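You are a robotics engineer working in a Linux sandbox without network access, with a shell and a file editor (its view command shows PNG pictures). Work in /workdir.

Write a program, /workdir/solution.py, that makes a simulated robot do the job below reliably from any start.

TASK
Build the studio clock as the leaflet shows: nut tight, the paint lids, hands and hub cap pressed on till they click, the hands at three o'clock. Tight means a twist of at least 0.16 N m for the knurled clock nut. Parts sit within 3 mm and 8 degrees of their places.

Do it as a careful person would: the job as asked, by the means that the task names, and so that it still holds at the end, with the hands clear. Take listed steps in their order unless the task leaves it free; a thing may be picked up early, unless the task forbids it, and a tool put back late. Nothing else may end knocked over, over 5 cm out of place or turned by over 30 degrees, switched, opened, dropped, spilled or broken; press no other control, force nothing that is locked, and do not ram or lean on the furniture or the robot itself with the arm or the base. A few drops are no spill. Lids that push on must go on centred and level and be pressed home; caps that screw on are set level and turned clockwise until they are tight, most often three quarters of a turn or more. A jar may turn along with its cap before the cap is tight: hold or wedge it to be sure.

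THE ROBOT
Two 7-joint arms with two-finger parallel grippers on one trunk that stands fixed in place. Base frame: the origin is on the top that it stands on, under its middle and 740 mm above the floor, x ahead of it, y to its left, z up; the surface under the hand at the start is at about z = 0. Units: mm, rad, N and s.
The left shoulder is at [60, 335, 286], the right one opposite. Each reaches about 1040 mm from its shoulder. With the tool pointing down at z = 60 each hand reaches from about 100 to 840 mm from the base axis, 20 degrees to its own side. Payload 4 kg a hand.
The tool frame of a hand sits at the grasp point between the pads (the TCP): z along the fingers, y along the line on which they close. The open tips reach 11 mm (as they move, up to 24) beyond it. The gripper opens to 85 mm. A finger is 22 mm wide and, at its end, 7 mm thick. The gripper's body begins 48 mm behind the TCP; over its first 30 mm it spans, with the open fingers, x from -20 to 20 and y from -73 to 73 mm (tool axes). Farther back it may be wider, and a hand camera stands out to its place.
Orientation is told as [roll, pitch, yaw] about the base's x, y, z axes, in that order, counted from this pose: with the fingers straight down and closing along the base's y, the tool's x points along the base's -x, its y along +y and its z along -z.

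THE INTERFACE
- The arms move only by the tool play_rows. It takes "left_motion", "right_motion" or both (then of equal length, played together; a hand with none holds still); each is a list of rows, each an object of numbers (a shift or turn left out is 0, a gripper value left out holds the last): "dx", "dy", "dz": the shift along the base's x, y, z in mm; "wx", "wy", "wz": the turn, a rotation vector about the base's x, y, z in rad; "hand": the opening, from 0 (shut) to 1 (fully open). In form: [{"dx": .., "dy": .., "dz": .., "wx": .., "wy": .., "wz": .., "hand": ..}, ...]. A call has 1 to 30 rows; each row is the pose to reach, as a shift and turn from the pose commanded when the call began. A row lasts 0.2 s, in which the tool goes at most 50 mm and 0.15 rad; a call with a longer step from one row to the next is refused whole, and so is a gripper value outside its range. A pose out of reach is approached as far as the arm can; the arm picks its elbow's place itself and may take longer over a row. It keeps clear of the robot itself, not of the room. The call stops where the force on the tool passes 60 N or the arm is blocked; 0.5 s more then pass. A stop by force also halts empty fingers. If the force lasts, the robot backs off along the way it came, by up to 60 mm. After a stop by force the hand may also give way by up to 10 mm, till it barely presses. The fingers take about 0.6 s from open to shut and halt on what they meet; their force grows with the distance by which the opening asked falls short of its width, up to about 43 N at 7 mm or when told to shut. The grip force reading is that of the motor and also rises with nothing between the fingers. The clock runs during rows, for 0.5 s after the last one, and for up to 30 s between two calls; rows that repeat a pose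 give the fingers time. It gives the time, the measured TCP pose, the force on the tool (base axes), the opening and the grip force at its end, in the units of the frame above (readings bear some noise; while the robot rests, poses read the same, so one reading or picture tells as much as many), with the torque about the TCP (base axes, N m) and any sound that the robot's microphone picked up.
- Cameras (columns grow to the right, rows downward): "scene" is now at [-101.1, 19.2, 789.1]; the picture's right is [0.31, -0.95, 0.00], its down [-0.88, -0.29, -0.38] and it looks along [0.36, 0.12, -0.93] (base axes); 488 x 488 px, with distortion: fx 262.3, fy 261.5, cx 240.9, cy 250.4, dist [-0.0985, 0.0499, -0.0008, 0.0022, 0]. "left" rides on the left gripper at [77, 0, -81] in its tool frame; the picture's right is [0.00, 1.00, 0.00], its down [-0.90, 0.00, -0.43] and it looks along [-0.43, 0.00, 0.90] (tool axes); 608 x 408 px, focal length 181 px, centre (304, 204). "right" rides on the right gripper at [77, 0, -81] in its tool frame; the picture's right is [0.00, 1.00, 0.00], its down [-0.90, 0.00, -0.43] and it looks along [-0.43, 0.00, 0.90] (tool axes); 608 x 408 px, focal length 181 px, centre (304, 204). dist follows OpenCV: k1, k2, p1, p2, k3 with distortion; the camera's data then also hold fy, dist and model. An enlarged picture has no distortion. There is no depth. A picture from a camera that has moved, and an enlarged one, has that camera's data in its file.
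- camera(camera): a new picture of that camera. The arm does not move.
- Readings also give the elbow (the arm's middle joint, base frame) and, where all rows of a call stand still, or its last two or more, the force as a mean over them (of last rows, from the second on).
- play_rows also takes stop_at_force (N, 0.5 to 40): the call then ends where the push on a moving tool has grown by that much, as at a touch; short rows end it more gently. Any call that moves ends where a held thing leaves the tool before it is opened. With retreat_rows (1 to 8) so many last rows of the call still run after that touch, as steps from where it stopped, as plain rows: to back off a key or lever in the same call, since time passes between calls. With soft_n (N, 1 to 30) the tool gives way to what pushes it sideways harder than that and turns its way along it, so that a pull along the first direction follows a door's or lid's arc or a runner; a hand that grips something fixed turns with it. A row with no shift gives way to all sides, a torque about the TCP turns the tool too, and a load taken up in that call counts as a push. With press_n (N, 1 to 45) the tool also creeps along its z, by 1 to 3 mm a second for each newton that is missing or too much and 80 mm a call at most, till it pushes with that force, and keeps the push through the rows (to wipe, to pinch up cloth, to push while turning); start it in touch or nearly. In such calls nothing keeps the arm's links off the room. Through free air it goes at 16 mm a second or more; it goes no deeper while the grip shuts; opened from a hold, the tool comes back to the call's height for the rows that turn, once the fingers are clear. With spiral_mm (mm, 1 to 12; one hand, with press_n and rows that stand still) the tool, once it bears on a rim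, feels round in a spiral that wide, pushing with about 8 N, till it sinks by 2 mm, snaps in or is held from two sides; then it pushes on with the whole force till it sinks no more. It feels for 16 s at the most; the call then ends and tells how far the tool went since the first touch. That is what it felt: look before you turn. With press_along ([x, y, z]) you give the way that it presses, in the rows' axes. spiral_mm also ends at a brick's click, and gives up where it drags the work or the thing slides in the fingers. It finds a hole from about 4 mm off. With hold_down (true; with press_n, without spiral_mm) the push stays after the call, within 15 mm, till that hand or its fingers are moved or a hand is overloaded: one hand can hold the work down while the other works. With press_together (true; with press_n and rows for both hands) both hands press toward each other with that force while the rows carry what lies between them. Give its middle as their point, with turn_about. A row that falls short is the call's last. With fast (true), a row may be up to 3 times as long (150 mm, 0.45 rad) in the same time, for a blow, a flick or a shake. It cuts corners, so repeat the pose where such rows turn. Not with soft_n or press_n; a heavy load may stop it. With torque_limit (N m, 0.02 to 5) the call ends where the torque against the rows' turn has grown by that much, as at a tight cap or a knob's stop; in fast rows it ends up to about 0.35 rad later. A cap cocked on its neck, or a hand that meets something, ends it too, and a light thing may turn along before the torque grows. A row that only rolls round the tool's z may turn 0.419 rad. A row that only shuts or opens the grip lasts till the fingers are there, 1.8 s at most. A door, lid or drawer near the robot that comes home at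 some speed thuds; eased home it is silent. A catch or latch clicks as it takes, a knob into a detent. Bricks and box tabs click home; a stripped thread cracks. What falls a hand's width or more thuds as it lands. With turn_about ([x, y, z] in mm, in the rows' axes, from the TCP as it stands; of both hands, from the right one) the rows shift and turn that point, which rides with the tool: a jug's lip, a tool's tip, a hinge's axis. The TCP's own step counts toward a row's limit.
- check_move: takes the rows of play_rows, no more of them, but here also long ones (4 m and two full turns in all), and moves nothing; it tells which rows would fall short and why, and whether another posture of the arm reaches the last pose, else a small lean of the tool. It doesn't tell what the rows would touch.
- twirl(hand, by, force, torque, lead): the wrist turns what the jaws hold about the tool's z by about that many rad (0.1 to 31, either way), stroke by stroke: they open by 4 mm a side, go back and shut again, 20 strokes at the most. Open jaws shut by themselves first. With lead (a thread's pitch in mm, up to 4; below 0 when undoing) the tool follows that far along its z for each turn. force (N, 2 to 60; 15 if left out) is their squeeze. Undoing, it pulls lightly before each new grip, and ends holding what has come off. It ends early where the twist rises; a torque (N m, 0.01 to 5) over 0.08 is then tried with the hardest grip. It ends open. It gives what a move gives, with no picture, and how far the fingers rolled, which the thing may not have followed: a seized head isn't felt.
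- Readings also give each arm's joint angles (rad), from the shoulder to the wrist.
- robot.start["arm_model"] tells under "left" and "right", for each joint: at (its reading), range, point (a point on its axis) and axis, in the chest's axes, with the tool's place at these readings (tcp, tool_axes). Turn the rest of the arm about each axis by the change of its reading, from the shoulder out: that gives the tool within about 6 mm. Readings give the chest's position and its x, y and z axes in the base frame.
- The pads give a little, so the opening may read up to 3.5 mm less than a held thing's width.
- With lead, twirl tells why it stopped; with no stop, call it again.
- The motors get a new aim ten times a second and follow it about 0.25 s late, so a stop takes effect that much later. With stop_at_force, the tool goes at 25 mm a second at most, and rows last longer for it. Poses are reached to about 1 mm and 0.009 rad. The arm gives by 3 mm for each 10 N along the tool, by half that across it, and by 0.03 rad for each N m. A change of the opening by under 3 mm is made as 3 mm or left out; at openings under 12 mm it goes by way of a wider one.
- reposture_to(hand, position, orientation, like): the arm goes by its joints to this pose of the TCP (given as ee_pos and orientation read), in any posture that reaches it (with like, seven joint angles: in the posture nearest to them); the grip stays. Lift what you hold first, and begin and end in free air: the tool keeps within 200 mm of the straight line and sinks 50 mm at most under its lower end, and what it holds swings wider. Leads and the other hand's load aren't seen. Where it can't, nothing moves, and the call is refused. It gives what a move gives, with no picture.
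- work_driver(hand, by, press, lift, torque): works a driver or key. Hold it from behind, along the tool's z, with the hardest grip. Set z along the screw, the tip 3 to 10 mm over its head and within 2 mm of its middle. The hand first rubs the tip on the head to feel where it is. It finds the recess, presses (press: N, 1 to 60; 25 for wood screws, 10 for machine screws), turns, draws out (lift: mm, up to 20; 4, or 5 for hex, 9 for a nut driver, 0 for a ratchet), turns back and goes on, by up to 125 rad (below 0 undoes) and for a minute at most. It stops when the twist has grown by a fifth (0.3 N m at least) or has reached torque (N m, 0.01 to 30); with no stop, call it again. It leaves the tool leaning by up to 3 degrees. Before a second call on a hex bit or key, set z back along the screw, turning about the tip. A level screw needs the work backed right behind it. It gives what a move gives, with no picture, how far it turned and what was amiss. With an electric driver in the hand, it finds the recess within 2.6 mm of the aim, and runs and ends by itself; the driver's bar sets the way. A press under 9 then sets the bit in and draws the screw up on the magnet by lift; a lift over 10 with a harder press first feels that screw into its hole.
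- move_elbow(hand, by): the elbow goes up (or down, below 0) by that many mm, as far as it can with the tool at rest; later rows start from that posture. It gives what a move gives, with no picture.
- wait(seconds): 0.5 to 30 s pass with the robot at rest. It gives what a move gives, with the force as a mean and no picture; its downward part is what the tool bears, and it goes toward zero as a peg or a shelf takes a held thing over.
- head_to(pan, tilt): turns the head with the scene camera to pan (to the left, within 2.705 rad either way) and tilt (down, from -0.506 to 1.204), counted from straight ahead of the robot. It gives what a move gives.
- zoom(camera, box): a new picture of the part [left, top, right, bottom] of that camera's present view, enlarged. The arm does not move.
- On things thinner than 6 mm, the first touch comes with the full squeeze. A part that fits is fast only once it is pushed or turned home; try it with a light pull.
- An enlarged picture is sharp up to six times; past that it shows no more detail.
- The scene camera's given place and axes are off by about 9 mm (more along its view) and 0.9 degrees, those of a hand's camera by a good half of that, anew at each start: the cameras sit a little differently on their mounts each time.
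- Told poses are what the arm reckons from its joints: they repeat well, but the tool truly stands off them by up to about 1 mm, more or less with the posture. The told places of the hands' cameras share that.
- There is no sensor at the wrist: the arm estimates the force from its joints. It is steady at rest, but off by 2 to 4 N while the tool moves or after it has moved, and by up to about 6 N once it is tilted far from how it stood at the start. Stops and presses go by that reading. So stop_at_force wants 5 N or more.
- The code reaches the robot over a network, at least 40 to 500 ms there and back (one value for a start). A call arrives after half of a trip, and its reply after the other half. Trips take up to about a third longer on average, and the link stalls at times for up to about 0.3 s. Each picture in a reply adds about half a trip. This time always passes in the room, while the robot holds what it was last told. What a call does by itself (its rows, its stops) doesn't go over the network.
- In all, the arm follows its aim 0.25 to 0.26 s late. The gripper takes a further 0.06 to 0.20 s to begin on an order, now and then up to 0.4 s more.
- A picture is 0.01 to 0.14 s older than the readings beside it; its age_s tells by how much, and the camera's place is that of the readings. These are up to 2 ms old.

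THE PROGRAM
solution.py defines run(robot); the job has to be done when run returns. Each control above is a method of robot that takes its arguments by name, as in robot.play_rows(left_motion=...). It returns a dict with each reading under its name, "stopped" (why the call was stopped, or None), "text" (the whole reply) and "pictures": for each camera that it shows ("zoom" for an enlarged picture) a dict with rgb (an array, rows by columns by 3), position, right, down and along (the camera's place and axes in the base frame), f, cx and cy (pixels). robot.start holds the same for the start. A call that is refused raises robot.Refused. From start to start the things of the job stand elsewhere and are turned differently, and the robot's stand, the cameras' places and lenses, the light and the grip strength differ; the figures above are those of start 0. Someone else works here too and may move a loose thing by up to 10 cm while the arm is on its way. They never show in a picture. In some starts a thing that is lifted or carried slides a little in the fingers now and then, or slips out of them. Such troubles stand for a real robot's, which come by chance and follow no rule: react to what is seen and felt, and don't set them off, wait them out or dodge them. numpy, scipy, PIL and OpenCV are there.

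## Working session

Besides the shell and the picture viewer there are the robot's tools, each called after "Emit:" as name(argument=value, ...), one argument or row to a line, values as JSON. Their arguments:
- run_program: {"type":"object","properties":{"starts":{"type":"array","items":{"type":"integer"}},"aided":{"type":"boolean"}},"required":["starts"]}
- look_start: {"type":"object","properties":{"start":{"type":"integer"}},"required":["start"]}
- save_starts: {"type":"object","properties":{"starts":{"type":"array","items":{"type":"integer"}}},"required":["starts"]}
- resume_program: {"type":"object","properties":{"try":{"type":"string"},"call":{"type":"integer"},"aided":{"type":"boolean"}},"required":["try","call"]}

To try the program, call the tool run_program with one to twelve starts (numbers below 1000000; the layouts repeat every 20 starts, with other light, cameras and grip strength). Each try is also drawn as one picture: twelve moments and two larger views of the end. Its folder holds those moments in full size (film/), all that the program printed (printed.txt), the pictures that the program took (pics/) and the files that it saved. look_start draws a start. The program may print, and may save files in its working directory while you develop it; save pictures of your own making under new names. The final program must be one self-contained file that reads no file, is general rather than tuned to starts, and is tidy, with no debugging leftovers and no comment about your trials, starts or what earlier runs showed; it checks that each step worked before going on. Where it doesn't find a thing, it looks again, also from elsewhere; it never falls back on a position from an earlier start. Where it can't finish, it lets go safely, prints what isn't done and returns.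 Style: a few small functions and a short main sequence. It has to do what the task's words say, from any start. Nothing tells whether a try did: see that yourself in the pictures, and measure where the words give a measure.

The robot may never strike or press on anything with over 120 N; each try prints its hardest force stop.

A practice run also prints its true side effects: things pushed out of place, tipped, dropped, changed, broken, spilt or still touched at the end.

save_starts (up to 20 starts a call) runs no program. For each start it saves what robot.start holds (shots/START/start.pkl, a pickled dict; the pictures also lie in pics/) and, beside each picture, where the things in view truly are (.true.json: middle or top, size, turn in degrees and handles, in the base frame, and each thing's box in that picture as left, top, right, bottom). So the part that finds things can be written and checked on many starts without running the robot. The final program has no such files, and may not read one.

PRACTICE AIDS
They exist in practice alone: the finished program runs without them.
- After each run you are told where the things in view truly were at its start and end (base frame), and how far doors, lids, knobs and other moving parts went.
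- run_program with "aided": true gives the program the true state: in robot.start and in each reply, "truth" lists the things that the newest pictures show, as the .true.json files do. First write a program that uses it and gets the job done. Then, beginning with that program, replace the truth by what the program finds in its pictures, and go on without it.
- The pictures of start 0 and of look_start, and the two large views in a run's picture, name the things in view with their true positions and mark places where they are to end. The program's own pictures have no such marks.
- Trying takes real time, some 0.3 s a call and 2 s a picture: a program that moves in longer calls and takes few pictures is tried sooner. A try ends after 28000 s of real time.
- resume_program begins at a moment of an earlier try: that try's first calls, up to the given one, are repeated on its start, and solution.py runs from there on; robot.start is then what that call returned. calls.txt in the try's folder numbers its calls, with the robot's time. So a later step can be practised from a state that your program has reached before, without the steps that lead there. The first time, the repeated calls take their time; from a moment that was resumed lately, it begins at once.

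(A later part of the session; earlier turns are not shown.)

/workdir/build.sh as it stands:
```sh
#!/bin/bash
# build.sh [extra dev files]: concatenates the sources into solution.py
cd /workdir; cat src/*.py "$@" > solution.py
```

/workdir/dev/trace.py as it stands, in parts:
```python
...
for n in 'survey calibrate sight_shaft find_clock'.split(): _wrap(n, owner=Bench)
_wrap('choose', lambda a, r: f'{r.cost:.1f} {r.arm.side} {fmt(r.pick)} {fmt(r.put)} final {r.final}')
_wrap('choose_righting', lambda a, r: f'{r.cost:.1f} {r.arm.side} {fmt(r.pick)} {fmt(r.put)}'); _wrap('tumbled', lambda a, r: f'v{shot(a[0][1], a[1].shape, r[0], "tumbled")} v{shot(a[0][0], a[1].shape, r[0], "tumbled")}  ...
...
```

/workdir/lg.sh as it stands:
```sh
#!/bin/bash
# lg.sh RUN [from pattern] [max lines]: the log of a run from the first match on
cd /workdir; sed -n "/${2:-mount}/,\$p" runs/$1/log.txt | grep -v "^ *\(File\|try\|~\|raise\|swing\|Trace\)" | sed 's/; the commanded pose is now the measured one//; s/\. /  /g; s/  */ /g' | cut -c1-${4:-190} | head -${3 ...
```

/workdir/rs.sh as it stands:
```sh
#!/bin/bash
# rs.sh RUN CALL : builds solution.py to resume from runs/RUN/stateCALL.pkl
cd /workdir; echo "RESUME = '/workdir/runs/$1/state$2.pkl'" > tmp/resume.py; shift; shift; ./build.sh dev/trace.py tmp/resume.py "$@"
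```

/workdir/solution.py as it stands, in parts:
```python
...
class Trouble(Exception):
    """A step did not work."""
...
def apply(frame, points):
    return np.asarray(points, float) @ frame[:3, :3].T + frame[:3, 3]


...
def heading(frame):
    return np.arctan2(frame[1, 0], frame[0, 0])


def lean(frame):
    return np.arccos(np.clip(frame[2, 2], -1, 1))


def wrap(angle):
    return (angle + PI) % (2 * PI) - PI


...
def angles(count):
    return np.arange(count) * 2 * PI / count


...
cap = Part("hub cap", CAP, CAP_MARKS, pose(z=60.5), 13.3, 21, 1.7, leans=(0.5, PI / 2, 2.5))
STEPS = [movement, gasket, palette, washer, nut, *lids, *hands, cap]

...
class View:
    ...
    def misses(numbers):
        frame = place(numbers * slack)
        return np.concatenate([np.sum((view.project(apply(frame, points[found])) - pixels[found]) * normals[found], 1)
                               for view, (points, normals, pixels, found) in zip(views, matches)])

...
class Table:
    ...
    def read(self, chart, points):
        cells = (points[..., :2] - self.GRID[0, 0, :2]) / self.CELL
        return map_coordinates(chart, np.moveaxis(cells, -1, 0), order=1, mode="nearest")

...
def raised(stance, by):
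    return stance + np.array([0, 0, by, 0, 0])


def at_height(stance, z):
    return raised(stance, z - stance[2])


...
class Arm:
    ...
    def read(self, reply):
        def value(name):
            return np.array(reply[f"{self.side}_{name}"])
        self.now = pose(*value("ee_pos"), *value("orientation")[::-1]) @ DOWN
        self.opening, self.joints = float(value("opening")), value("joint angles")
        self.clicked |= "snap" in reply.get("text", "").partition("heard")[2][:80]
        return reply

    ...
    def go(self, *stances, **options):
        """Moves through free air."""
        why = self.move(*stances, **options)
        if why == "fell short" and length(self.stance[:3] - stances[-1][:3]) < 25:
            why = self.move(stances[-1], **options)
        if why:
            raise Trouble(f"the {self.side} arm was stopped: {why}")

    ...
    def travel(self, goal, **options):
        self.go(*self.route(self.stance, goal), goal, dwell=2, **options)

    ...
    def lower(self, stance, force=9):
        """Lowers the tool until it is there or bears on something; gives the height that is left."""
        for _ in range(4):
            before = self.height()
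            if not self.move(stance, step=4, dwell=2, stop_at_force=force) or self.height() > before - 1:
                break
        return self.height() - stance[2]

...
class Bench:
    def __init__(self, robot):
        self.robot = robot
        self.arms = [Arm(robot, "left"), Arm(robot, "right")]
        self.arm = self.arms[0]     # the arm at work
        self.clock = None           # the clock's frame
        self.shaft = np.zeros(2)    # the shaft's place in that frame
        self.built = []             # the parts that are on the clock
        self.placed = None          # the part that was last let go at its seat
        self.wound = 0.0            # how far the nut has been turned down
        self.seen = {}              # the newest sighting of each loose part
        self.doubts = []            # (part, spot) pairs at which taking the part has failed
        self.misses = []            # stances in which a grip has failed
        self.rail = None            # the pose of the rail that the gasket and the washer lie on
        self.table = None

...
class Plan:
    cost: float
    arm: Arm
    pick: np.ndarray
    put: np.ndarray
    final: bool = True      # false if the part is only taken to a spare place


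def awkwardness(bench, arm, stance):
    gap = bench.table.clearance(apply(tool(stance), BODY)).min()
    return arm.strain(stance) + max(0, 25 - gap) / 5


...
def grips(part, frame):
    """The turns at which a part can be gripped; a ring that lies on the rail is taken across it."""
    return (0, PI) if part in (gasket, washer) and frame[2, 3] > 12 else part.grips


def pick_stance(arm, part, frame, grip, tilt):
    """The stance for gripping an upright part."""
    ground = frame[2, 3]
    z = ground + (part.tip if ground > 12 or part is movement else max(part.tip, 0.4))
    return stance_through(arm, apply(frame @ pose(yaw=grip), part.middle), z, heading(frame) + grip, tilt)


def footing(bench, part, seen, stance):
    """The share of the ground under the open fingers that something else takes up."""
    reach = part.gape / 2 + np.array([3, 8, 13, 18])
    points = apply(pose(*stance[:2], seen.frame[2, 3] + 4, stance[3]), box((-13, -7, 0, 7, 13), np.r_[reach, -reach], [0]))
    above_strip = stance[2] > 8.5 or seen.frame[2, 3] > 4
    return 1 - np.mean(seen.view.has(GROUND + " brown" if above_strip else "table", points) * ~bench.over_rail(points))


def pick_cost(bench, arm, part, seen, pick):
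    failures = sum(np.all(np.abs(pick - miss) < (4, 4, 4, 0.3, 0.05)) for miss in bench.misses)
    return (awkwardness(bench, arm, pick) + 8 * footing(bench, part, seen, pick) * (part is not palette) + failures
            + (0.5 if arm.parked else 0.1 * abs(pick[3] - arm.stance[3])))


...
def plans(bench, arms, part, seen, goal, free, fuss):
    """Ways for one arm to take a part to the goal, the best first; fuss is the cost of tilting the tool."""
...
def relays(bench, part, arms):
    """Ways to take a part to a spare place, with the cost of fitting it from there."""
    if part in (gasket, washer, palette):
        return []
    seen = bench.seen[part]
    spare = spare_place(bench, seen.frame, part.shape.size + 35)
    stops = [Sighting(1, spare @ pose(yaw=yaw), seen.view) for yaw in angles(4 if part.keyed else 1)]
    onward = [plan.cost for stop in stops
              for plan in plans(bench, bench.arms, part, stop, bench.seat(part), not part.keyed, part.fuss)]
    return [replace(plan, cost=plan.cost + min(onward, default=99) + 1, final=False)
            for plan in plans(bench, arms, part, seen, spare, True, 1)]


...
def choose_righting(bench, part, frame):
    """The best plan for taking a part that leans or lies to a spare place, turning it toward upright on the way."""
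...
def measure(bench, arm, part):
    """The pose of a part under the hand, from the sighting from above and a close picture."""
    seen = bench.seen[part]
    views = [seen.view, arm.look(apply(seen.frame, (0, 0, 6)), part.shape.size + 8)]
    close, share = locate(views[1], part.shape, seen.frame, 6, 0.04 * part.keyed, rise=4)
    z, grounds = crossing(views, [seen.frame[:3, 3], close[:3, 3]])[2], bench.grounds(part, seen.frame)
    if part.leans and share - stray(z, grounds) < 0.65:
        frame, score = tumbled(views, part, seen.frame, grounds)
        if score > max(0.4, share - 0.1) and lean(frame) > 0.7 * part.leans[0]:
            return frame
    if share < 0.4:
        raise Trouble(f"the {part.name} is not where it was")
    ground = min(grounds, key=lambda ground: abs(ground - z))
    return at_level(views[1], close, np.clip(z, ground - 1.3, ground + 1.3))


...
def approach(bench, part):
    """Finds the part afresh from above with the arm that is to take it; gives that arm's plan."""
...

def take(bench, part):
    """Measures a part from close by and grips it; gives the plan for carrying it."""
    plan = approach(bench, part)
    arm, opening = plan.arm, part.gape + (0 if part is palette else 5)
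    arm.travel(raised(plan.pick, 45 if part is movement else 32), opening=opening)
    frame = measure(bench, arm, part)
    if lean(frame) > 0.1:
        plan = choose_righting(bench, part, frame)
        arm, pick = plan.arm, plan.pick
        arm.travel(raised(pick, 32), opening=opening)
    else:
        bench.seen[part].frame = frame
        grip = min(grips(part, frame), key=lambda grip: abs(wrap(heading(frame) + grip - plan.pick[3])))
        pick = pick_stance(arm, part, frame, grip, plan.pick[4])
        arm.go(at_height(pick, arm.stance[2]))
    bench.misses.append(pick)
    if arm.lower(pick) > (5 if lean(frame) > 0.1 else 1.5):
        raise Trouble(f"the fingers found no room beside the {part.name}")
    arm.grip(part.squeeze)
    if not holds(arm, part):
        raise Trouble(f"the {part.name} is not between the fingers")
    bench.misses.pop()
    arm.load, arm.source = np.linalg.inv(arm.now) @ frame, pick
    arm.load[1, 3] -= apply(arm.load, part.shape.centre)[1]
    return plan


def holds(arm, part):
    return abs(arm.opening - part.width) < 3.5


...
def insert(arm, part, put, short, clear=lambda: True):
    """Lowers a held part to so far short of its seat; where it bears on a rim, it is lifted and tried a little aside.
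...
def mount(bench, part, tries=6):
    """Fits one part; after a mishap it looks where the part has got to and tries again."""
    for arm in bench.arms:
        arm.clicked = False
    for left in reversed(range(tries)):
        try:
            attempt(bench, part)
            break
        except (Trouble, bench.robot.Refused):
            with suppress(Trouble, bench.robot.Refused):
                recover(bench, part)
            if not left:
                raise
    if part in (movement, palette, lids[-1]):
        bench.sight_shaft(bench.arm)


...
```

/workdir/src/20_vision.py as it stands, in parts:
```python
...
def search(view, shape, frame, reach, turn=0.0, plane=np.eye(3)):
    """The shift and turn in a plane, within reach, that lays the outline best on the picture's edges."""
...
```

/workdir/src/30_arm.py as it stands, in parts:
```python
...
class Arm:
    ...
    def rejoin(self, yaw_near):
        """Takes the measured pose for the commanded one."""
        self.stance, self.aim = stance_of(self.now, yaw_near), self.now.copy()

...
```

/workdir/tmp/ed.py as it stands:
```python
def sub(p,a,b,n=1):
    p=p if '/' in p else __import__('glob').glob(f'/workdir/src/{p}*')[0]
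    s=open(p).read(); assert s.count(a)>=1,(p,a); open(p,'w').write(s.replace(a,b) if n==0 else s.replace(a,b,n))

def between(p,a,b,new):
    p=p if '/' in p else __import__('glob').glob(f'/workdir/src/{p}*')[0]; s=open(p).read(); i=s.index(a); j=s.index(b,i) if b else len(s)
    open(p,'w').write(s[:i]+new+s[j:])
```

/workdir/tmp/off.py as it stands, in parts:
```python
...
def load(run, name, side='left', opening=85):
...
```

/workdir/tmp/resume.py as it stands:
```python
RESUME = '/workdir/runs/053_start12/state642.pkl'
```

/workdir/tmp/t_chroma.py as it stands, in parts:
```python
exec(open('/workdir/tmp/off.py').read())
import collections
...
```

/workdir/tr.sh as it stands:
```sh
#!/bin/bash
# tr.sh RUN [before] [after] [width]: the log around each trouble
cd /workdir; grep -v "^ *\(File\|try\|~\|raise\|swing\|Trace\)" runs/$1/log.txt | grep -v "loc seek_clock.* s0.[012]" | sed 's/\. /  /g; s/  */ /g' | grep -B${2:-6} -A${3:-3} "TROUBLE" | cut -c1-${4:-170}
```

```bash
cd /workdir && ./lg.sh 060_start93 "mount pink" 24 150; echo; ./lg.sh 060_start84 "mount pink" 20 150; echo; ./tr.sh 060_start85 22 3 150 | head -30; echo; ./tr.sh 060_start88 8 12 150 | tail -22
```

```text
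 mount pink lid #298 t486
 bring pink lid #298 t486
 take pink lid #298 t486
 choose 0.1 left [360.13 357.85 10.67 1.57 0 ] [316.72 683.44 32.93 3.7 0 ] final True
 refind True 0.82 [359.61 357.27 0 0 0 ]
 choose 0.1 left [359.61 357.27 9 1.57 0 ] [316.72 683.44 32.93 3.7 0 ] final True
 loc measure v92 s0.78 [359.7 356.28 1.02 0 0 ] d [ 0.1 -0.99 1.02] 0.0
 crossing [359.68 357.26 -0.82]
 lower -0.3 [359.4 357.33 7.92 1.56 0.01] F[-0.5 -1 2.3] o35.5 
 grip 0 -> [359.5 357.43 8.02 1.56 0.01] F[-0.3 -1.1 2.3] o0.0 
 !! TROUBLE the pink lid is not between the fingers
 recover pink lid #307 t498
 grip 30 -> [359.4 357.33 7.92 1.56 0.01] F[-0.5 -1.1 2.3] o30.1 
 bring pink lid #309 t500
 take pink lid #309 t500
 choose 0.1 left [359.74 357.26 8.18 2.09 0 ] [316.72 683.44 32.93 3.7 0 ] final True
 refind True 0.59 [345.6 293.69 0.73 0 0 ]
 choose 1.4 left [345.6 293.69 9.73 2.36 0 ] [316.72 683.44 32.93 3.7 0 ] final True
 refind True 0.77 [345.39 293.09 0 0 0 ]
 choose 0.1 left [345.39 293.09 9 1.57 0 ] [316.72 683.44 32.93 3.7 0 ] final True
 loc measure v93 s0.77 [345.23 292.05 0.71 0 0 ] d [-0.15 -1.03 0.71] 0.0
 crossing [345.34 293.07 -1.22]
 lower -0.2 [345.4 293.18 7.55 1.57 0.01] F[-1.1 -0.1 1.5] o34.7 
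 grip 0 -> [345.5 293.18 7.75 1.57 0.01] F[-0.5 -0.9 1.1] o23.7 

 mount pink lid #325 t596
 bring pink lid #325 t596
 take pink lid #325 t596
 choose 0.0 right [350.3 20.13 8.98 -1.57 0 ] [256.52 229.24 33.25 -1.48 0 ] final True
 refind True 0.80 [351.54 19.38 0.06 0 0 ]
 choose 0.0 right [351.54 19.38 9.06 -1.57 0 ] [256.52 229.24 33.25 -1.48 0 ] final True
 loc measure v95 s0.81 [351.98 20.32 1.42 0 0 ] d [0.44 0.94 1.36] 0.0
 crossing [351.75 19.39 -0.5 ]
 lower -0.3 [352.13 19.45 8.18 -1.57 0 ] F[-1 -0.2 -2.5] o34.7 
 grip 0 -> [352.23 19.55 8.28 -1.57 0 ] F[-0.9 -0.2 -2.5] o0.0 
 !! TROUBLE the pink lid is not between the fingers
 recover pink lid #334 t610
 grip 30 -> [352.23 19.55 8.28 -1.57 0 ] F[-1.1 -0.3 -2.4] o29.9 
 bring pink lid #336 t612
 take pink lid #336 t612
 choose 0.1 right [351.97 19.39 8.5 -2.09 0 ] [256.52 229.24 33.25 -1.48 0 ] final True
 refind True 0.65 [340.86 -39.9 1.65 0 0 ]
 choose 0.0 right [340.86 -39.9 10.65 -2.09 0 ] [256.52 229.24 33.25 -1.48 0 ] final True
 refind True 0.78 [340.29 -40.31 0.56 0 0 ]
 choose 0.0 right [340.29 -40.31 9.56 -2.09 0 ] [256.52 229.24 33.25 -1.48 0 ] final True

 held v46 s0.98 [ 0.09 0.44 -2 ] [-0 0.03 -0 ]
 lower 1.4 [258.14 190.07 38 4.08 0 ] F[-1 -1.5 3.8] o66.0 
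 loc check_hold v47 s0.99 [300.26 245.64 42.12 23.1 1.73] d [ 0.24 -0.12 2.03] -0.0
 held v48 s0.99 [ 0.03 0.26 -2.02] [0 0.03 0 ]
 lower -0.4 [254.23 190.5 36.15 4.07 -0.01] F[ 0.3 -1.2 -2.2] o66.0 
 loc check_hold v49 s0.99 [296.83 245.95 40.11 23.03 1.51] d [ 0.66 -0.21 2.16] -0.0
 held v50 s0.98 [ 0.12 0.65 -2.16] [0 0.03 0 ]
 lower 1.3 [257.29 189.17 37.88 4.08 0 ] F[-0.4 -0.3 2.1] o66.0 
 loc check_hold v51 s0.98 [299.92 244.75 42.07 23.08 1.93] d [ 0.75 -0.1 1.93] -0.0
 held v52 s0.98 [ 0.2 0.66 -1.94] [-0 0.03 0 ]
 lower 1.2 [256.23 192.14 37.78 4.08 0 ] F[-0.2 -0.2 2.1] o66.0 
 loc check_hold v53 s0.98 [298.46 247.48 42.24 23.11 1.97] d [ 0.36 -0.34 2.2 ] -0.0
 held v54 s0.98 [-0.04 0.49 -2.21] [ 0 0.03 -0 ]
 lower 0.8 [255.81 188.35 37.38 4.08 0 ] F[-0.4 -0.7 1.9] o66.0 
 loc check_hold v55 s0.98 [298.15 243.93 41.95 23.05 2.03] d [ 0.46 -0.11 2.32] -0.1
 held v56 s0.98 [ 0.11 0.44 -2.32] [-0 0.03 0 ]
 lower 1.1 [257.46 191.88 37.66 4.07 0 ] F[-0.3 -0.2 3.3] o66.0 
 loc check_hold v57 s0.99 [300.12 246.93 42.16 22.94 2.21] d [ 0.67 -0.55 2.08] -0.1
 held v58 s0.99 [-0.01 0.86 -2.09] [-0 0.04 0 ]
 lower -0.6 [254.89 189.93 35.95 4.08 -0.01] F[ 0.1 0.5 -1.1] o66.0 
 loc check_hold v59 s0.99 [297.17 245.37 40.21 23.07 1.75] d [ 0.39 -0.25 2.47] -0.0
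 held v60 s0.99 [ 0.01 0.46 -2.46] [-0 0.04 0 ]
 !! TROUBLE the palette does not go in
 recover palette #217 t428
 set_down left palette #217 t428
 lower 4.1 [247.27 492.18 27.98 3.54 -0 ] F[-0.2 -0.4 -3.3] o66.0 stopped in row 3 (left hand): touch
--
 grip 29 -> [299.56 244.07 31.78 0.66 0 ] F[-0.1 -0.3 -1.3] o29.2 
 find_clock #413 t740
 loc seek_clock v130 s0.98 [300.39 243.21 0.19 20.23 0 ] d [ 0.93 -0.62 0.22] 0.2

--
 loc sight_clock v37 s1.00 [244.09 161.82 -0.19 33.6 0.14] d [ 0.94 -0.47 -0.24] 0.1
 loc sight_shaft v38 s0.77 [244.37 161.38 3.81 33.6 0 ] d [ 0.52 -0.84 0 ] 0.0
 sight_shaft [-0 -0.52]
 refind True 0.74 [354.64 465.03 28.61 -14.26 0 ]
 choose 0.1 left [287.48 482.1 24.11 2.89 0 ] [186.51 123.25 16.81 3.73 0 ] final True
 loc measure v39 s1.00 [354.46 464.51 28.93 -14.23 0 ] d [-0.18 -0.52 0.32] 0.0
 crossing [354.52 464.77 28.48]
 lower 4.0 [288.34 484.36 27.97 2.89 0 ] F[-1.2 -1.1 1.4] o73.1 stopped in row 4 (left hand): touch
 !! TROUBLE the fingers found no room beside the palette
 recover palette #178 t379
 grip 73 -> [288.45 484.31 27.76 2.89 0 ] F[-1.3 -1.2 2.7] o73.1 
 bring palette #180 t381
 face_clock #180 t381
 best_clock_pose [244.09 161.82 -0.19 33.6 0 ] -> [244.09 161.82 0 33.6 0 ]
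 take palette #180 t381
 choose 0.6 left [287.76 445.67 23.98 3.42 0 ] [213.42 99.53 16.81 4.25 0 ] final True
 sight_shaft left #181 t381
 loc sight_clock v40 s1.00 [243.87 161.74 0.05 33.62 0.19] d [-0.21 -0.08 0.24] 0.0
 loc sight_shaft v41 s0.77 [244.21 161.45 4.05 33.62 0 ] d [0.05 0.15 0 ] 0.0
 sight_shaft [ 0.12 -0.42]
 refind True 0.79 [354.71 465.12 28.63 -14.35 0 ]
```

```bash
cd /workdir && cat > tmp/e4.py <<'EOF'
import sys; sys.path.insert(0,'/workdir/tmp')
from ed import *
sub('40','''        self.doubts = [] ''','''        self.wary = False           # whether a try at the present part has failed
        self.doubts = [] ''')
sub('60','''        if score > max(0.4, share - 0.1) and lean(frame) > 0.7 * part.leans[0]:
            return frame
    if share < 0.4:''','''        lead = 0.2 if part in lids and not bench.wary else -0.1
        if score > max(0.4, share + lead) and lean(frame) > 0.7 * part.leans[0]:
            return frame
    if share < (0.25 if part in lids else 0.4):''')
sub('70','''    for left in reversed(range(tries)):
        try:''','''    for failures in range(tries):
        bench.wary = failures > 0
        try:''')
sub('70','''            if not left:
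                raise''','''            if failures + 1 == tries:
                raise''')
sub('18','''STEPS = [''','''stem = replace(movement, width=9.8, gape=24, tip=20, middle=(0, 0, 26), grips=tuple(angles(24)))  # the movement by its shaft
STEPS = [''')
sub('50','''    final: bool = True      # false if the part is only taken to a spare place
''','''    final: bool = True      # false if the part is only taken to a spare place
    handle: Part = None     # what is gripped, if that is not the part's body
''')
sub('50','''    return (awkwardness(bench, arm, pick) + 8 * footing(bench, part, seen, pick) * (part is not palette) + failures
            + (0.5 if arm.parked else 0.1 * abs(pick[3] - arm.stance[3])))''','''    clutter = 0 if part in (palette, stem) else 8 * footing(bench, part, seen, pick)
    return awkwardness(bench, arm, pick) + clutter + failures + (0.5 if arm.parked else 0.1 * abs(pick[3] - arm.stance[3]))''')
sub('50','''    return [replace(plan, cost=plan.cost + min(onward, default=99) + 1, final=False)
            for plan in plans(bench, arms, part, seen, spare, True, 1)]''','''    found = plans(bench, arms, part, seen, spare, True, 1)
    if part is movement:
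        found += [replace(plan, cost=plan.cost + 2, handle=stem) for plan in plans(bench, arms, stem, seen, spare, True, 1)]
    return [replace(plan, cost=plan.cost + min(onward, default=99) + 1, final=False) for plan in found]''')
between('60','def take(','def holds(','''def close_on(bench, arm, part, pick, frame):
    """Lowers the open fingers around a part that lies in this pose, and grips it."""
    bench.misses.append(pick)
    if arm.lower(pick) > (5 if lean(frame) > 0.1 else 1.5):
        raise Trouble(f"the fingers found no room beside the {part.name}")
    arm.grip(part.squeeze)
    if not holds(arm, part):
        raise Trouble(f"the {part.name} is not between the fingers")
    bench.misses.pop()
    arm.load, arm.source = np.linalg.inv(arm.now) @ frame, pick
    arm.load[1, 3] -= apply(arm.load, part.shape.centre)[1]


def take(bench, part):
    """Measures a part from close by and grips it; gives the plan for carrying it."""
    plan = approach(bench, part)
    arm, handle = plan.arm, plan.handle or part
    arm.travel(raised(plan.pick, 45 if part is movement else 32), opening=handle.gape + 5 * (part is not palette))
    frame = measure(bench, arm, part)
    if lean(frame) > 0.1:
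        plan = choose_righting(bench, part, frame)
        plan.arm.travel(raised(plan.pick, 32), opening=part.gape + 5)
        close_on(bench, plan.arm, part, plan.pick, frame)
        return plan
    bench.seen[part].frame = frame
    grip = min(grips(handle, frame), key=lambda grip: abs(wrap(heading(frame) + grip - plan.pick[3])))
    pick = pick_stance(arm, handle, frame, grip, plan.pick[4])
    arm.go(at_height(pick, arm.stance[2]))
    close_on(bench, arm, handle, pick, frame)
    return plan


''')
sub('dev/trace.py',"final {r.final}'","final {r.final} {\"STEM\" if r.handle else \"\"}'")
EOF
python3 tmp/e4.py; ls runs/060_start83/state* ; grep -n "" runs/060_start83/calls.txt | sed -n '53,70p' | cut -c1-100; ./rs.sh 060_start83 53; python3 -c "import ast;ast.parse(open('solution.py').read())"
```

```text
runs/060_start83/state53.pkl
53:53 141.2 s zoom
54:54 152.0 s reposture_to
55:55 153.0 s play_rows
56:56 153.3 s check_move
57:57 158.7 s play_rows
58:58 161.5 s play_rows
59:59 161.8 s zoom
60:60 164.7 s check_move
61:61 169.1 s play_rows
62:62 169.4 s zoom
63:63 172.1 s play_rows
64:64 173.3 s play_rows
65:65 173.8 s check_move
66:66 178.0 s play_rows
67:67 178.3 s zoom
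68:68 186.1 s play_rows
69:69 187.3 s play_rows
70:70 190.9 s reposture_to
```

Emit:
resume_program(
  try="060_start83",
  call=53,
  aided=true,
)

```text
start 83: the program ran to its end; ended at 1431 s after 689 calls; force stops 0; side effects: none; picture: runs/061_start83/film.png
truly, at the start (base frame, mm): clock back middle [301.0, 399.0, 15.0], turned 156.0 degrees; clock movement middle [10.0, 132.0, 31.0], turned 55.0 degrees; rubber gasket middle [190.0, 190.0, 17.0], turned -90.0 degrees; wooden palette middle [197.0, 714.0, 34.0], turned 18.0 degrees; brass washer middle [240.0, 190.0, 17.0], turned -90.0 degrees; knurled clock nut middle [287.0, 190.0, 13.0], turned -90.0 degrees; yellow paint lid middle [186.0, 94.0, 11.0], turned -78.0 degrees; orange paint lid middle [78.0, 32.0, 11.0], turned -49.0 degrees; red paint lid middle [355.0, 10.0, 11.0], turned 81.0 degrees; pink paint lid middle [303.0, 108.0, 11.0], turned -90.0 degrees; purple paint lid middle [219.0, -33.0, 11.0], turned -10.0 degrees; blue paint lid middle [309.0, 57.0, 11.0], turned -53.0 degrees; teal paint lid middle [262.0, 102.0, 11.0], turned -97.0 degrees; green paint lid middle [345.0, 106.0, 11.0], turned -93.0 degrees; brown paint lid middle [153.0, 22.0, 11.0], turned -96.0 degrees; black paint lid middle [440.0, 51.0, 11.0], turned -116.0 degrees
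truly, at the end (base frame, mm): wooden palette middle [294.0, 433.0, 26.0], turned -79.0 degrees; brass washer middle [301.0, 397.0, 31.0], turned -111.0 degrees; knurled clock nut middle [301.0, 398.0, 36.0], turned -171.0 degrees; yellow paint lid middle [380.0, 413.0, 36.0], turned 21.0 degrees; orange paint lid middle [377.0, 372.0, 36.0], turned 137.0 degrees; red paint lid middle [353.0, 338.0, 36.0], turned 91.0 degrees; pink paint lid middle [316.0, 320.0, 36.0], turned -64.0 degrees; purple paint lid middle [275.0, 323.0, 36.0], turned 31.0 degrees; blue paint lid middle [241.0, 346.0, 36.0], turned -56.0 degrees; teal paint lid middle [223.0, 383.0, 36.0], turned -41.0 degrees; green paint lid middle [226.0, 424.0, 36.0], turned -52.0 degrees; brown paint lid middle [249.0, 459.0, 36.0], turned -11.0 degrees; black paint lid middle [286.0, 477.0, 36.0], turned -104.0 degrees; grey paint lid middle [327.0, 474.0, 36.0], turned -112.0 degrees; white paint lid middle [362.0, 450.0, 36.0], turned -44.0 degrees; short clock hand middle [303.0, 385.0, 48.0], turned -80.0 degrees
built 20 cpu 68
```

```bash
cd /workdir && ./lg.sh 061_start83 "mount mov" 26 150; ./lg.sh 061_start83 "mount orange" 14 150; grep -n "" runs/060_start93/calls.txt | sed -n '484,488p' | cut -c1-100
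cat > tmp/lost.py <<'EOF'

_load0 = _load
def _load(B, path):
    _load0(B, path)
    for A in B.arms: A.read(B.robot.start); A.rejoin(A.stance[3])
    B.seen.pop(STEPS[len(B.built)])
EOF
./rs.sh 060_start93 475 tmp/lost.py
```

```text
 mount movement #53 t141
 bring movement #53 t141
 take movement #53 t141
 choose 7.1 right [ 17.7 129.35 -1.42 -0.6 -0.32] [129.64 -60.36 -0 -2.36 -0.32] final False 
 refind True 0.91 [57.66 86.9 0 53.87 0 ]
 reaches NO left hand would fall short: row 10 (row 10: the arm would meet the robot's body; short by 34.0 mm and 0.0 rad; another posture of the arm 
 reaches NO left hand would fall short: row 10 (row 10: the arm would meet the robot's body; short by 34.0 mm and 0.0 rad; another posture of the arm 
 choose 7.8 right [57.37 86.51 20 -2.2 -0.1 ] [130.13 -60.48 20 -1.31 -0.1 ] final False STEM
 refind True 0.90 [57.98 86.51 0.02 53.87 0 ]
 choose 6.1 right [57.69 86.11 20.02 -2.2 -0.1 ] [130.13 -60.48 20 -1.31 -0.1 ] final False STEM
 loc measure v1 s0.90 [57.94 86.56 -0.72 53.94 0 ] d [-0.03 0.05 -0.74] 0.1
 crossing [57.95 86.51 -0.79]
 lower -0.3 [57.51 86.18 18.94 -2.21 -0.1 ] F[-0.7 0 -1.2] o28.9 
 grip 0 -> [57.51 86.18 19.04 -2.21 -0.1 ] F[-0.8 0.2 -1.2] o9.6 
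 set_down right movement #81 t218
 lower 0.5 [130.26 -60.78 19.53 -1.31 -0.1 ] F[ 0.9 -1.2 -1.2] o9.6 
 grip 64 -> [130.36 -60.58 19.53 -1.31 -0.1 ] F[ 1 -1.2 -0.5] o64.0 
 bring movement #86 t229
 take movement #86 t229
 choose 2.7 left [130.1 -60.26 0 3.41 0 ] [300.78 399.16 4 4.28 0 ] final True 
 refind True 0.91 [129.57 -61.08 0.21 105.15 0 ]
 choose 0.4 left [129.57 -61.08 0.21 3.41 0 ] [300.78 399.16 4 4.28 0 ] final True 
 loc measure v2 s0.88 [129.98 -61.41 -0.3 105.13 0 ] d [ 0.4 -0.33 -0.5 ] -0.0
 crossing [129.65 -61.27 -0.85]
 lower 0.3 [129.31 -62.15 -0.58 3.4 -0.01] F[-0.3 -0.2 -0.2] o69.2 
 grip 0 -> [129.31 -62.15 -0.38 3.4 -0.01] F[-0.1 -0.5 -0.7] o56.0 
 mount orange lid #396 t772
 bring orange lid #396 t772
 take orange lid #396 t772
 choose 1.8 left [79.12 32.37 9.55 3.4 -0.32] [376.85 370.03 33.22 3.57 -0.32] final True 
 refind True 0.77 [77.74 31.13 0 0 0 ]
 reaches NO left hand would fall short: row 8, 12, 13, 14, 15, 16, 17, 18, 19, 20 (row 8: joint 6, 7 at its end (1 is at the shoulder); short by 1.0 m
 choose 2.4 right [77.59 31.04 9 -2.62 -0.32] [377.17 370.18 33.22 0.43 -0.32] final True 
 refind True 0.87 [77.82 32.43 0 0 0 ]
 choose 2.0 right [77.66 32.34 9 -2.62 -0.32] [377.17 370.18 33.22 0.43 -0.32] final True 
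 loc measure v102 s0.71 [78.86 32.45 0.21 0 0 ] d [1.04 0.02 0.21] 0.0
 crossing [77.92 32.21 -0.81]
 lower 0.2 [77.7 31.9 8.35 -2.62 -0.32] F[-1.5 -0.5 0.8] o35.2 
 grip 0 -> [77.77 31.95 8.45 -2.62 -0.32] F[-1.7 -0.5 0.9] o23.7 
 hover right orange lid #416 t822
484:484 779.4 s play_rows
485:485 781.8 s play_rows
486:486 782.6 s play_rows
487:487 784.6 s play_rows
488:488 792.9 s reposture_to
```

Emit:
resume_program(
  try="060_start93",
  call=486,
  aided=true,
)

```text
start 93: the program ran to its end; ended at 1732 s after 521 calls; force stops 0; side effects: none; picture: runs/062_start93/film.png
truly, at the start (base frame, mm): clock back middle [249.0, 640.0, 15.0], turned 121.0 degrees; clock movement middle [561.0, 211.0, 31.0], turned 54.0 degrees; rubber gasket middle [240.0, 440.0, 17.0], turned -90.0 degrees; wooden palette middle [283.0, 969.0, 34.0], turned 17.0 degrees; brass washer middle [290.0, 440.0, 17.0], turned -90.0 degrees; knurled clock nut middle [341.0, 410.0, 13.0], turned -82.0 degrees; orange paint lid middle [164.0, 207.0, 11.0], turned 106.0 degrees; red paint lid middle [254.0, 182.0, 11.0], turned -168.0 degrees; pink paint lid middle [360.0, 357.0, 11.0], turned -96.0 degrees; purple paint lid middle [206.0, 269.0, 11.0], turned 118.0 degrees; blue paint lid middle [449.0, 291.0, 11.0], turned 102.0 degrees; teal paint lid middle [193.0, 361.0, 11.0], turned -119.0 degrees; green paint lid middle [408.0, 358.0, 11.0], turned -90.0 degrees; brown paint lid middle [158.0, 311.0, 11.0], turned 24.0 degrees; black paint lid middle [477.0, 344.0, 11.0], turned -78.0 degrees; grey paint lid middle [393.0, 299.0, 11.0], turned -60.0 degrees
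truly, at the end (base frame, mm): clock back middle [250.0, 641.0, 15.0], turned 33.0 degrees; wooden palette middle [219.0, 621.0, 26.0], turned 33.0 degrees; brass washer middle [250.0, 641.0, 31.0], turned -59.0 degrees; knurled clock nut middle [250.0, 641.0, 36.0], turned -23.0 degrees; yellow paint lid middle [206.0, 708.0, 36.0], turned -174.0 degrees; orange paint lid middle [245.0, 721.0, 36.0], turned -88.0 degrees; red paint lid middle [286.0, 712.0, 36.0], turned 150.0 degrees; pink paint lid middle [316.0, 685.0, 36.0], turned 25.0 degrees; purple paint lid middle [329.0, 645.0, 36.0], turned -89.0 degrees; blue paint lid middle [321.0, 605.0, 36.0], turned 162.0 degrees; teal paint lid middle [293.0, 574.0, 36.0], turned 4.0 degrees; green paint lid middle [254.0, 561.0, 36.0], turned -87.0 degrees; brown paint lid middle [213.0, 570.0, 36.0], turned -138.0 degrees; black paint lid middle [182.0, 597.0, 36.0], turned -91.0 degrees; grey paint lid middle [170.0, 637.0, 36.0], turned 21.0 degrees; white paint lid middle [178.0, 677.0, 36.0], turned 31.0 degrees
#516 left arm was stopped: fell short
#686 left arm  row 12 (left hand): held thing left tool; commande
#826 left arm  row 8 (left hand): held thing left tool; commanded
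built 20 cpu 78
```

```bash
cd /workdir && grep -v "^ *\(swing\)" runs/062_start93/log.txt | grep "take\|tumbled\|righting\|TROUBLE\|set_down\|grip 0\|hover\|reaches\|move \|mount" | sed 's/; the commanded pose is now the measured one//; s/\. /  /g; s/  */ /g' | cut -c1-170 | head -75
```

```text
 mount blue lid #475 t783
 take blue lid #502 t831
 tumbled v6 v7 0.79 [290.16 337.27 19.83] axis [ 0.01 -0.01 -1 ]
 choose_righting 3.6 left [292.2 333.43 0.6 2.06 -0.4 ] [389.33 197.5 6.62 3.67 1 ]
 grip 0 -> [292.44 333.69 1.31 2.06 -0.4 ] F[-0.3 -1 2.1] o23.7 
 set_down left blue lid #514 t860
 move fell short [390.1 197.23 46.21 3.67 1 ] F[1.1 1.4 1.2] o23.7 left hand out of reach, approached as far as the arm can: row 7 (row 7: the arm would meet the robot's 
 !! TROUBLE the left arm was stopped: fell short
 set_down left blue lid #516 t870
 take blue lid #524 t899
 tumbled v11 v12 0.77 [290.29 336.93 20.39] axis [ 0 -0.01 -1 ]
 choose_righting 3.6 left [290.16 337.2 0.6 2.03 -0.6 ] [387.49 196.44 3.7 3.67 0.8 ]
 grip 0 -> [290.68 337.31 0.59 2.04 -0.6 ] F[ 0.4 -0.9 0.9] o23.7 
 set_down left blue lid #536 t929
 take blue lid #542 t942
 tumbled v14 v15 0.78 [371.94 185.41 10.51] axis [ 0.86 0.52 -0.01]
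 choose_righting 1.4 left [380.96 190.84 0.6 3.68 -0.6 ] [343.09 106.78 3.93 3.67 0.8 ]
 grip 0 -> [380.69 190.95 0.48 3.68 -0.6 ] F[-1.9 -1.8 0.9] o23.2 
 set_down left blue lid #552 t962
 take blue lid #557 t973
 grip 0 -> [336.61 103.23 7.58 2.57 0 ] F[ 0.2 -0.5 1.5] o23.7 
 hover left blue lid #566 t986
 mount purple lid #579 t1008
 take purple lid #579 t1008
 reaches NO left hand would fall short: row 10, 11, 12, 13 (row 10: joint 6, 7 at its end (1 is at the shoulder); short by 19.0 mm and 1.728 rad; another posture of the a
 reaches NO left hand would fall short: row 15, 16, 17, 18, 19, 20 (row 15: joint 6, 7 at its end (1 is at the shoulder); short by 23.0 mm and 1.92 rad; another posture o
 reaches NO left hand would fall short: row 15, 16, 17, 18, 19, 20 (row 15: joint 6, 7 at its end (1 is at the shoulder); short by 22.0 mm and 1.798 rad; another posture 
 reaches NO left hand would fall short: row 16, 17, 18, 19, 20 (row 16: joint 6, 7 at its end (1 is at the shoulder); short by 26.0 mm and 1.868 rad; another posture of t
 reaches NO left hand would fall short: row 10, 11, 12, 13 (row 10: joint 6, 7 at its end (1 is at the shoulder); short by 20.0 mm and 1.745 rad; another posture of the a
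 reaches NO left hand would fall short: row 16, 17, 18, 19, 20 (row 16: joint 6, 7 at its end (1 is at the shoulder); short by 22.0 mm and 1.798 rad; another posture of t
 grip 0 -> [206.3 267.65 7.78 -1.57 0 ] F[ 1.2 -0.7 1.7] o23.7 
 set_down right purple lid #614 t1064
 take purple lid #618 t1071
 grip 0 -> [295.95 196.22 7.29 1.58 -0 ] F[-0.4 0.9 1.3] o23.7 
 hover left purple lid #632 t1102
 mount white lid #655 t1142
 take white lid #655 t1142
 grip 0 -> [312.15 263.88 7.66 4.19 0 ] F[0 0.2 1.5] o23.7 
 hover left white lid #664 t1156
 mount grey lid #676 t1176
 take grey lid #676 t1176
 grip 0 -> [393.22 299.05 7.25 4.45 0.01] F[0.6 0.5 1.7] o23.2 
 hover left grey lid #685 t1191
 move stopped in row [275.98 475.21 90.5 4.2 0 ] F[ 0.5 -0.3 -0.9] o0.0 stopped in row 12 (left hand): the held thing left the tool q[-0.52 0.24 0.09 2.37 -0.04 0.54 -0.4
 !! TROUBLE the left arm was stopped: stopped in row 12 (left hand): the held thing left the tool
 take grey lid #714 t1245
 tumbled v47 v48 0.71 [356.68 295.3 19.64] axis [-0.17 -0.45 -0.87]
 choose_righting 2.9 left [354.79 290.34 0.6 1.21 -0.6 ] [400 206.46 6.29 1.57 0.8 ]
 grip 0 -> [355.35 290.59 0.58 1.21 -0.6 ] F[0.3 0.8 1 ] o23.7 
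 set_down left grey lid #726 t1271
 take grey lid #730 t1280
 tumbled v50 v51 0.60 [401.99 214.49 11.26] axis [-0.02 -1 -0.01]
 choose_righting 1.4 left [401.8 204.42 0.6 1.55 -0.6 ] [434.16 120 3.43 3.14 0.8 ]
 grip 0 -> [401.76 204.19 0.87 1.55 -0.6 ] F[-0.2 -0.1 1.3] o23.7 
 set_down left grey lid #742 t1306
 take grey lid #747 t1317
 tumbled v53 v54 0.39 [430.6 124.97 2.75] axis [-0.15 -0.38 0.91]
 grip 0 -> [427.91 119.39 8.06 3.47 0 ] F[-0.2 0 1.6] o23.7 
 hover left grey lid #756 t1332
 mount black lid #768 t1354
 take black lid #768 t1354
 grip 0 -> [476.61 343.85 8.18 4.45 0 ] F[0.4 0.9 1.7] o23.7 
 hover left black lid #777 t1368
 mount brown lid #790 t1388
 take brown lid #790 t1388
 grip 0 -> [157.7 311.08 10.8 -3.41 -0.2 ] F[ 2 -1.3 1.5] o23.7 
 set_down right brown lid #805 t1427
 move fell short [309.9 225.11 10.49 -1.57 -0.2 ] F[ 0.3 -2.9 4.2] o23.7 q[ 1 1.2 -0.59 0.83 0.61 1.44 0.12]
 take brown lid #811 t1439
 grip 0 -> [310.45 225.28 8.1 1.31 -0.01] F[ 0.4 -1.7 1 ] o23.7 
 hover left brown lid #825 t1467
 move stopped in row [309.45 282.01 89.96 1.62 0 ] F[-0.4 -1.9 -0.3] o0.0 heard: thud | stopped in row 8 (left hand): the held thing left the tool q[-0.42 0.32 -0.73 2.37
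 !! TROUBLE the left arm was stopped: stopped in row 8 (left hand): the held thing left the tool
 take brown lid #854 t1512
 grip 0 -> [312.52 265.85 7.78 1.57 0 ] F[ 1.3 -0.4 2.7] o23.7 
```

```bash
cd /workdir && python3 - <<'EOF'
import glob,re,collections,os
C=collections.Counter(); n=collections.Counter()
for r in sorted(glob.glob('runs/0[3-6]*')):
    if not os.path.exists(r+'/log.txt'): continue
    part=None; out=[]
    for l in open(r+'/log.txt'):
        m=re.search(r'mount (.*) #',l)
        if m: part=m[1]
        m=re.search(r'(hover|set_down) \w+ (.*) #',l)
        if m: n[m[2].split()[-1]]+=1
        if 'move ' in l and 'left the tool' in l:
            z=re.search(r'\[(.*?)\]',l)[1].split()[2]; row=re.search(r'row (\d+)',l)[1]
            out.append(f"{part}@r{row}z{float(z):.0f}"); C[part.split()[-1]]+=1
        if 'TROUBLE' in l and 'slipped' in l: out.append(part+' slid')
    if out: print(r[5:],out)
print(C); print(n)
EOF
```

```text
044_start1 ['movement@r11z90']
047_start41 ['black lid@r7z90']
047_start46 ['gasket@r2z71']
047_start57 ['movement@r4z91', 'purple lid@r5z90']
047_start59 ['pink lid@r8z89']Traceback (most recent call last):
  File "<stdin>", line 13, in <module>
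AttributeError: 'NoneType' object has no attribute 'split'
```

```bash
cd /workdir && python3 - <<'EOF'
import glob,re,collections,os
C=collections.Counter(); n=collections.Counter()
for r in sorted(glob.glob('runs/0[3-6]*')):
    if not os.path.exists(r+'/log.txt'): continue
    part='?'; out=[]
    for l in open(r+'/log.txt'):
        m=re.search(r'(?:mount|take) (.*) #',l)
        if m: part=m[1]
        m=re.search(r'(hover|set_down) \w+ (.*) #',l)
        if m: n[m[2].split()[-1]]+=1
        if 'move ' in l and 'left the tool' in l:
            z=re.search(r'\[(.*?)\]',l)[1].split()[2]; row=re.search(r'row (\d+)',l)[1]
            out.append(f"{part}@r{row}z{float(z):.0f}"); C[part.split()[-1]]+=1
        if 'TROUBLE' in l and 'slipped' in l: out.append(part+' slid')
    if out: print(r[5:],out)
print(C); print(n)
EOF
```

```text
044_start1 ['movement@r11z90']
047_start41 ['black lid@r7z90']
047_start46 ['gasket@r2z71']
047_start57 ['movement@r4z91', 'purple lid@r5z90']
047_start59 ['pink lid@r8z89']
048_start5 ['nut@r4z91']
053_start14 ['gasket@r3z90']
053_start15 ['gasket slid', 'gasket slid', 'gasket slid', 'gasket slid', 'gasket slid']
059_start67 ['gasket@r2z71']
060_start113 ['gasket@r2z81', 'orange lid@r8z90']
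060_start85 ['pink lid@r11z90']
060_start88 ['gasket@r2z71']
060_start89 ['gasket@r3z88', 'orange lid@r10z91', 'white lid@r11z90']
060_start91 ['blue lid@r8z90', 'purple lid@r18z90']
060_start93 ['blue lid@r10z90', 'blue lid slid', 'blue lid slid', 'blue lid slid', 'blue lid slid', 'blue lid slid']
062_start93 ['grey lid@r12z90', 'brown lid@r8z90']
Counter({'lid': 12, 'gasket': 6, 'movement': 2, 'nut': 1})
Counter({'lid': 523, 'movement': 87, 'hand': 78, 'gasket': 72, 'palette': 52, 'nut': 51, 'cap': 47, 'washer': 44})
```

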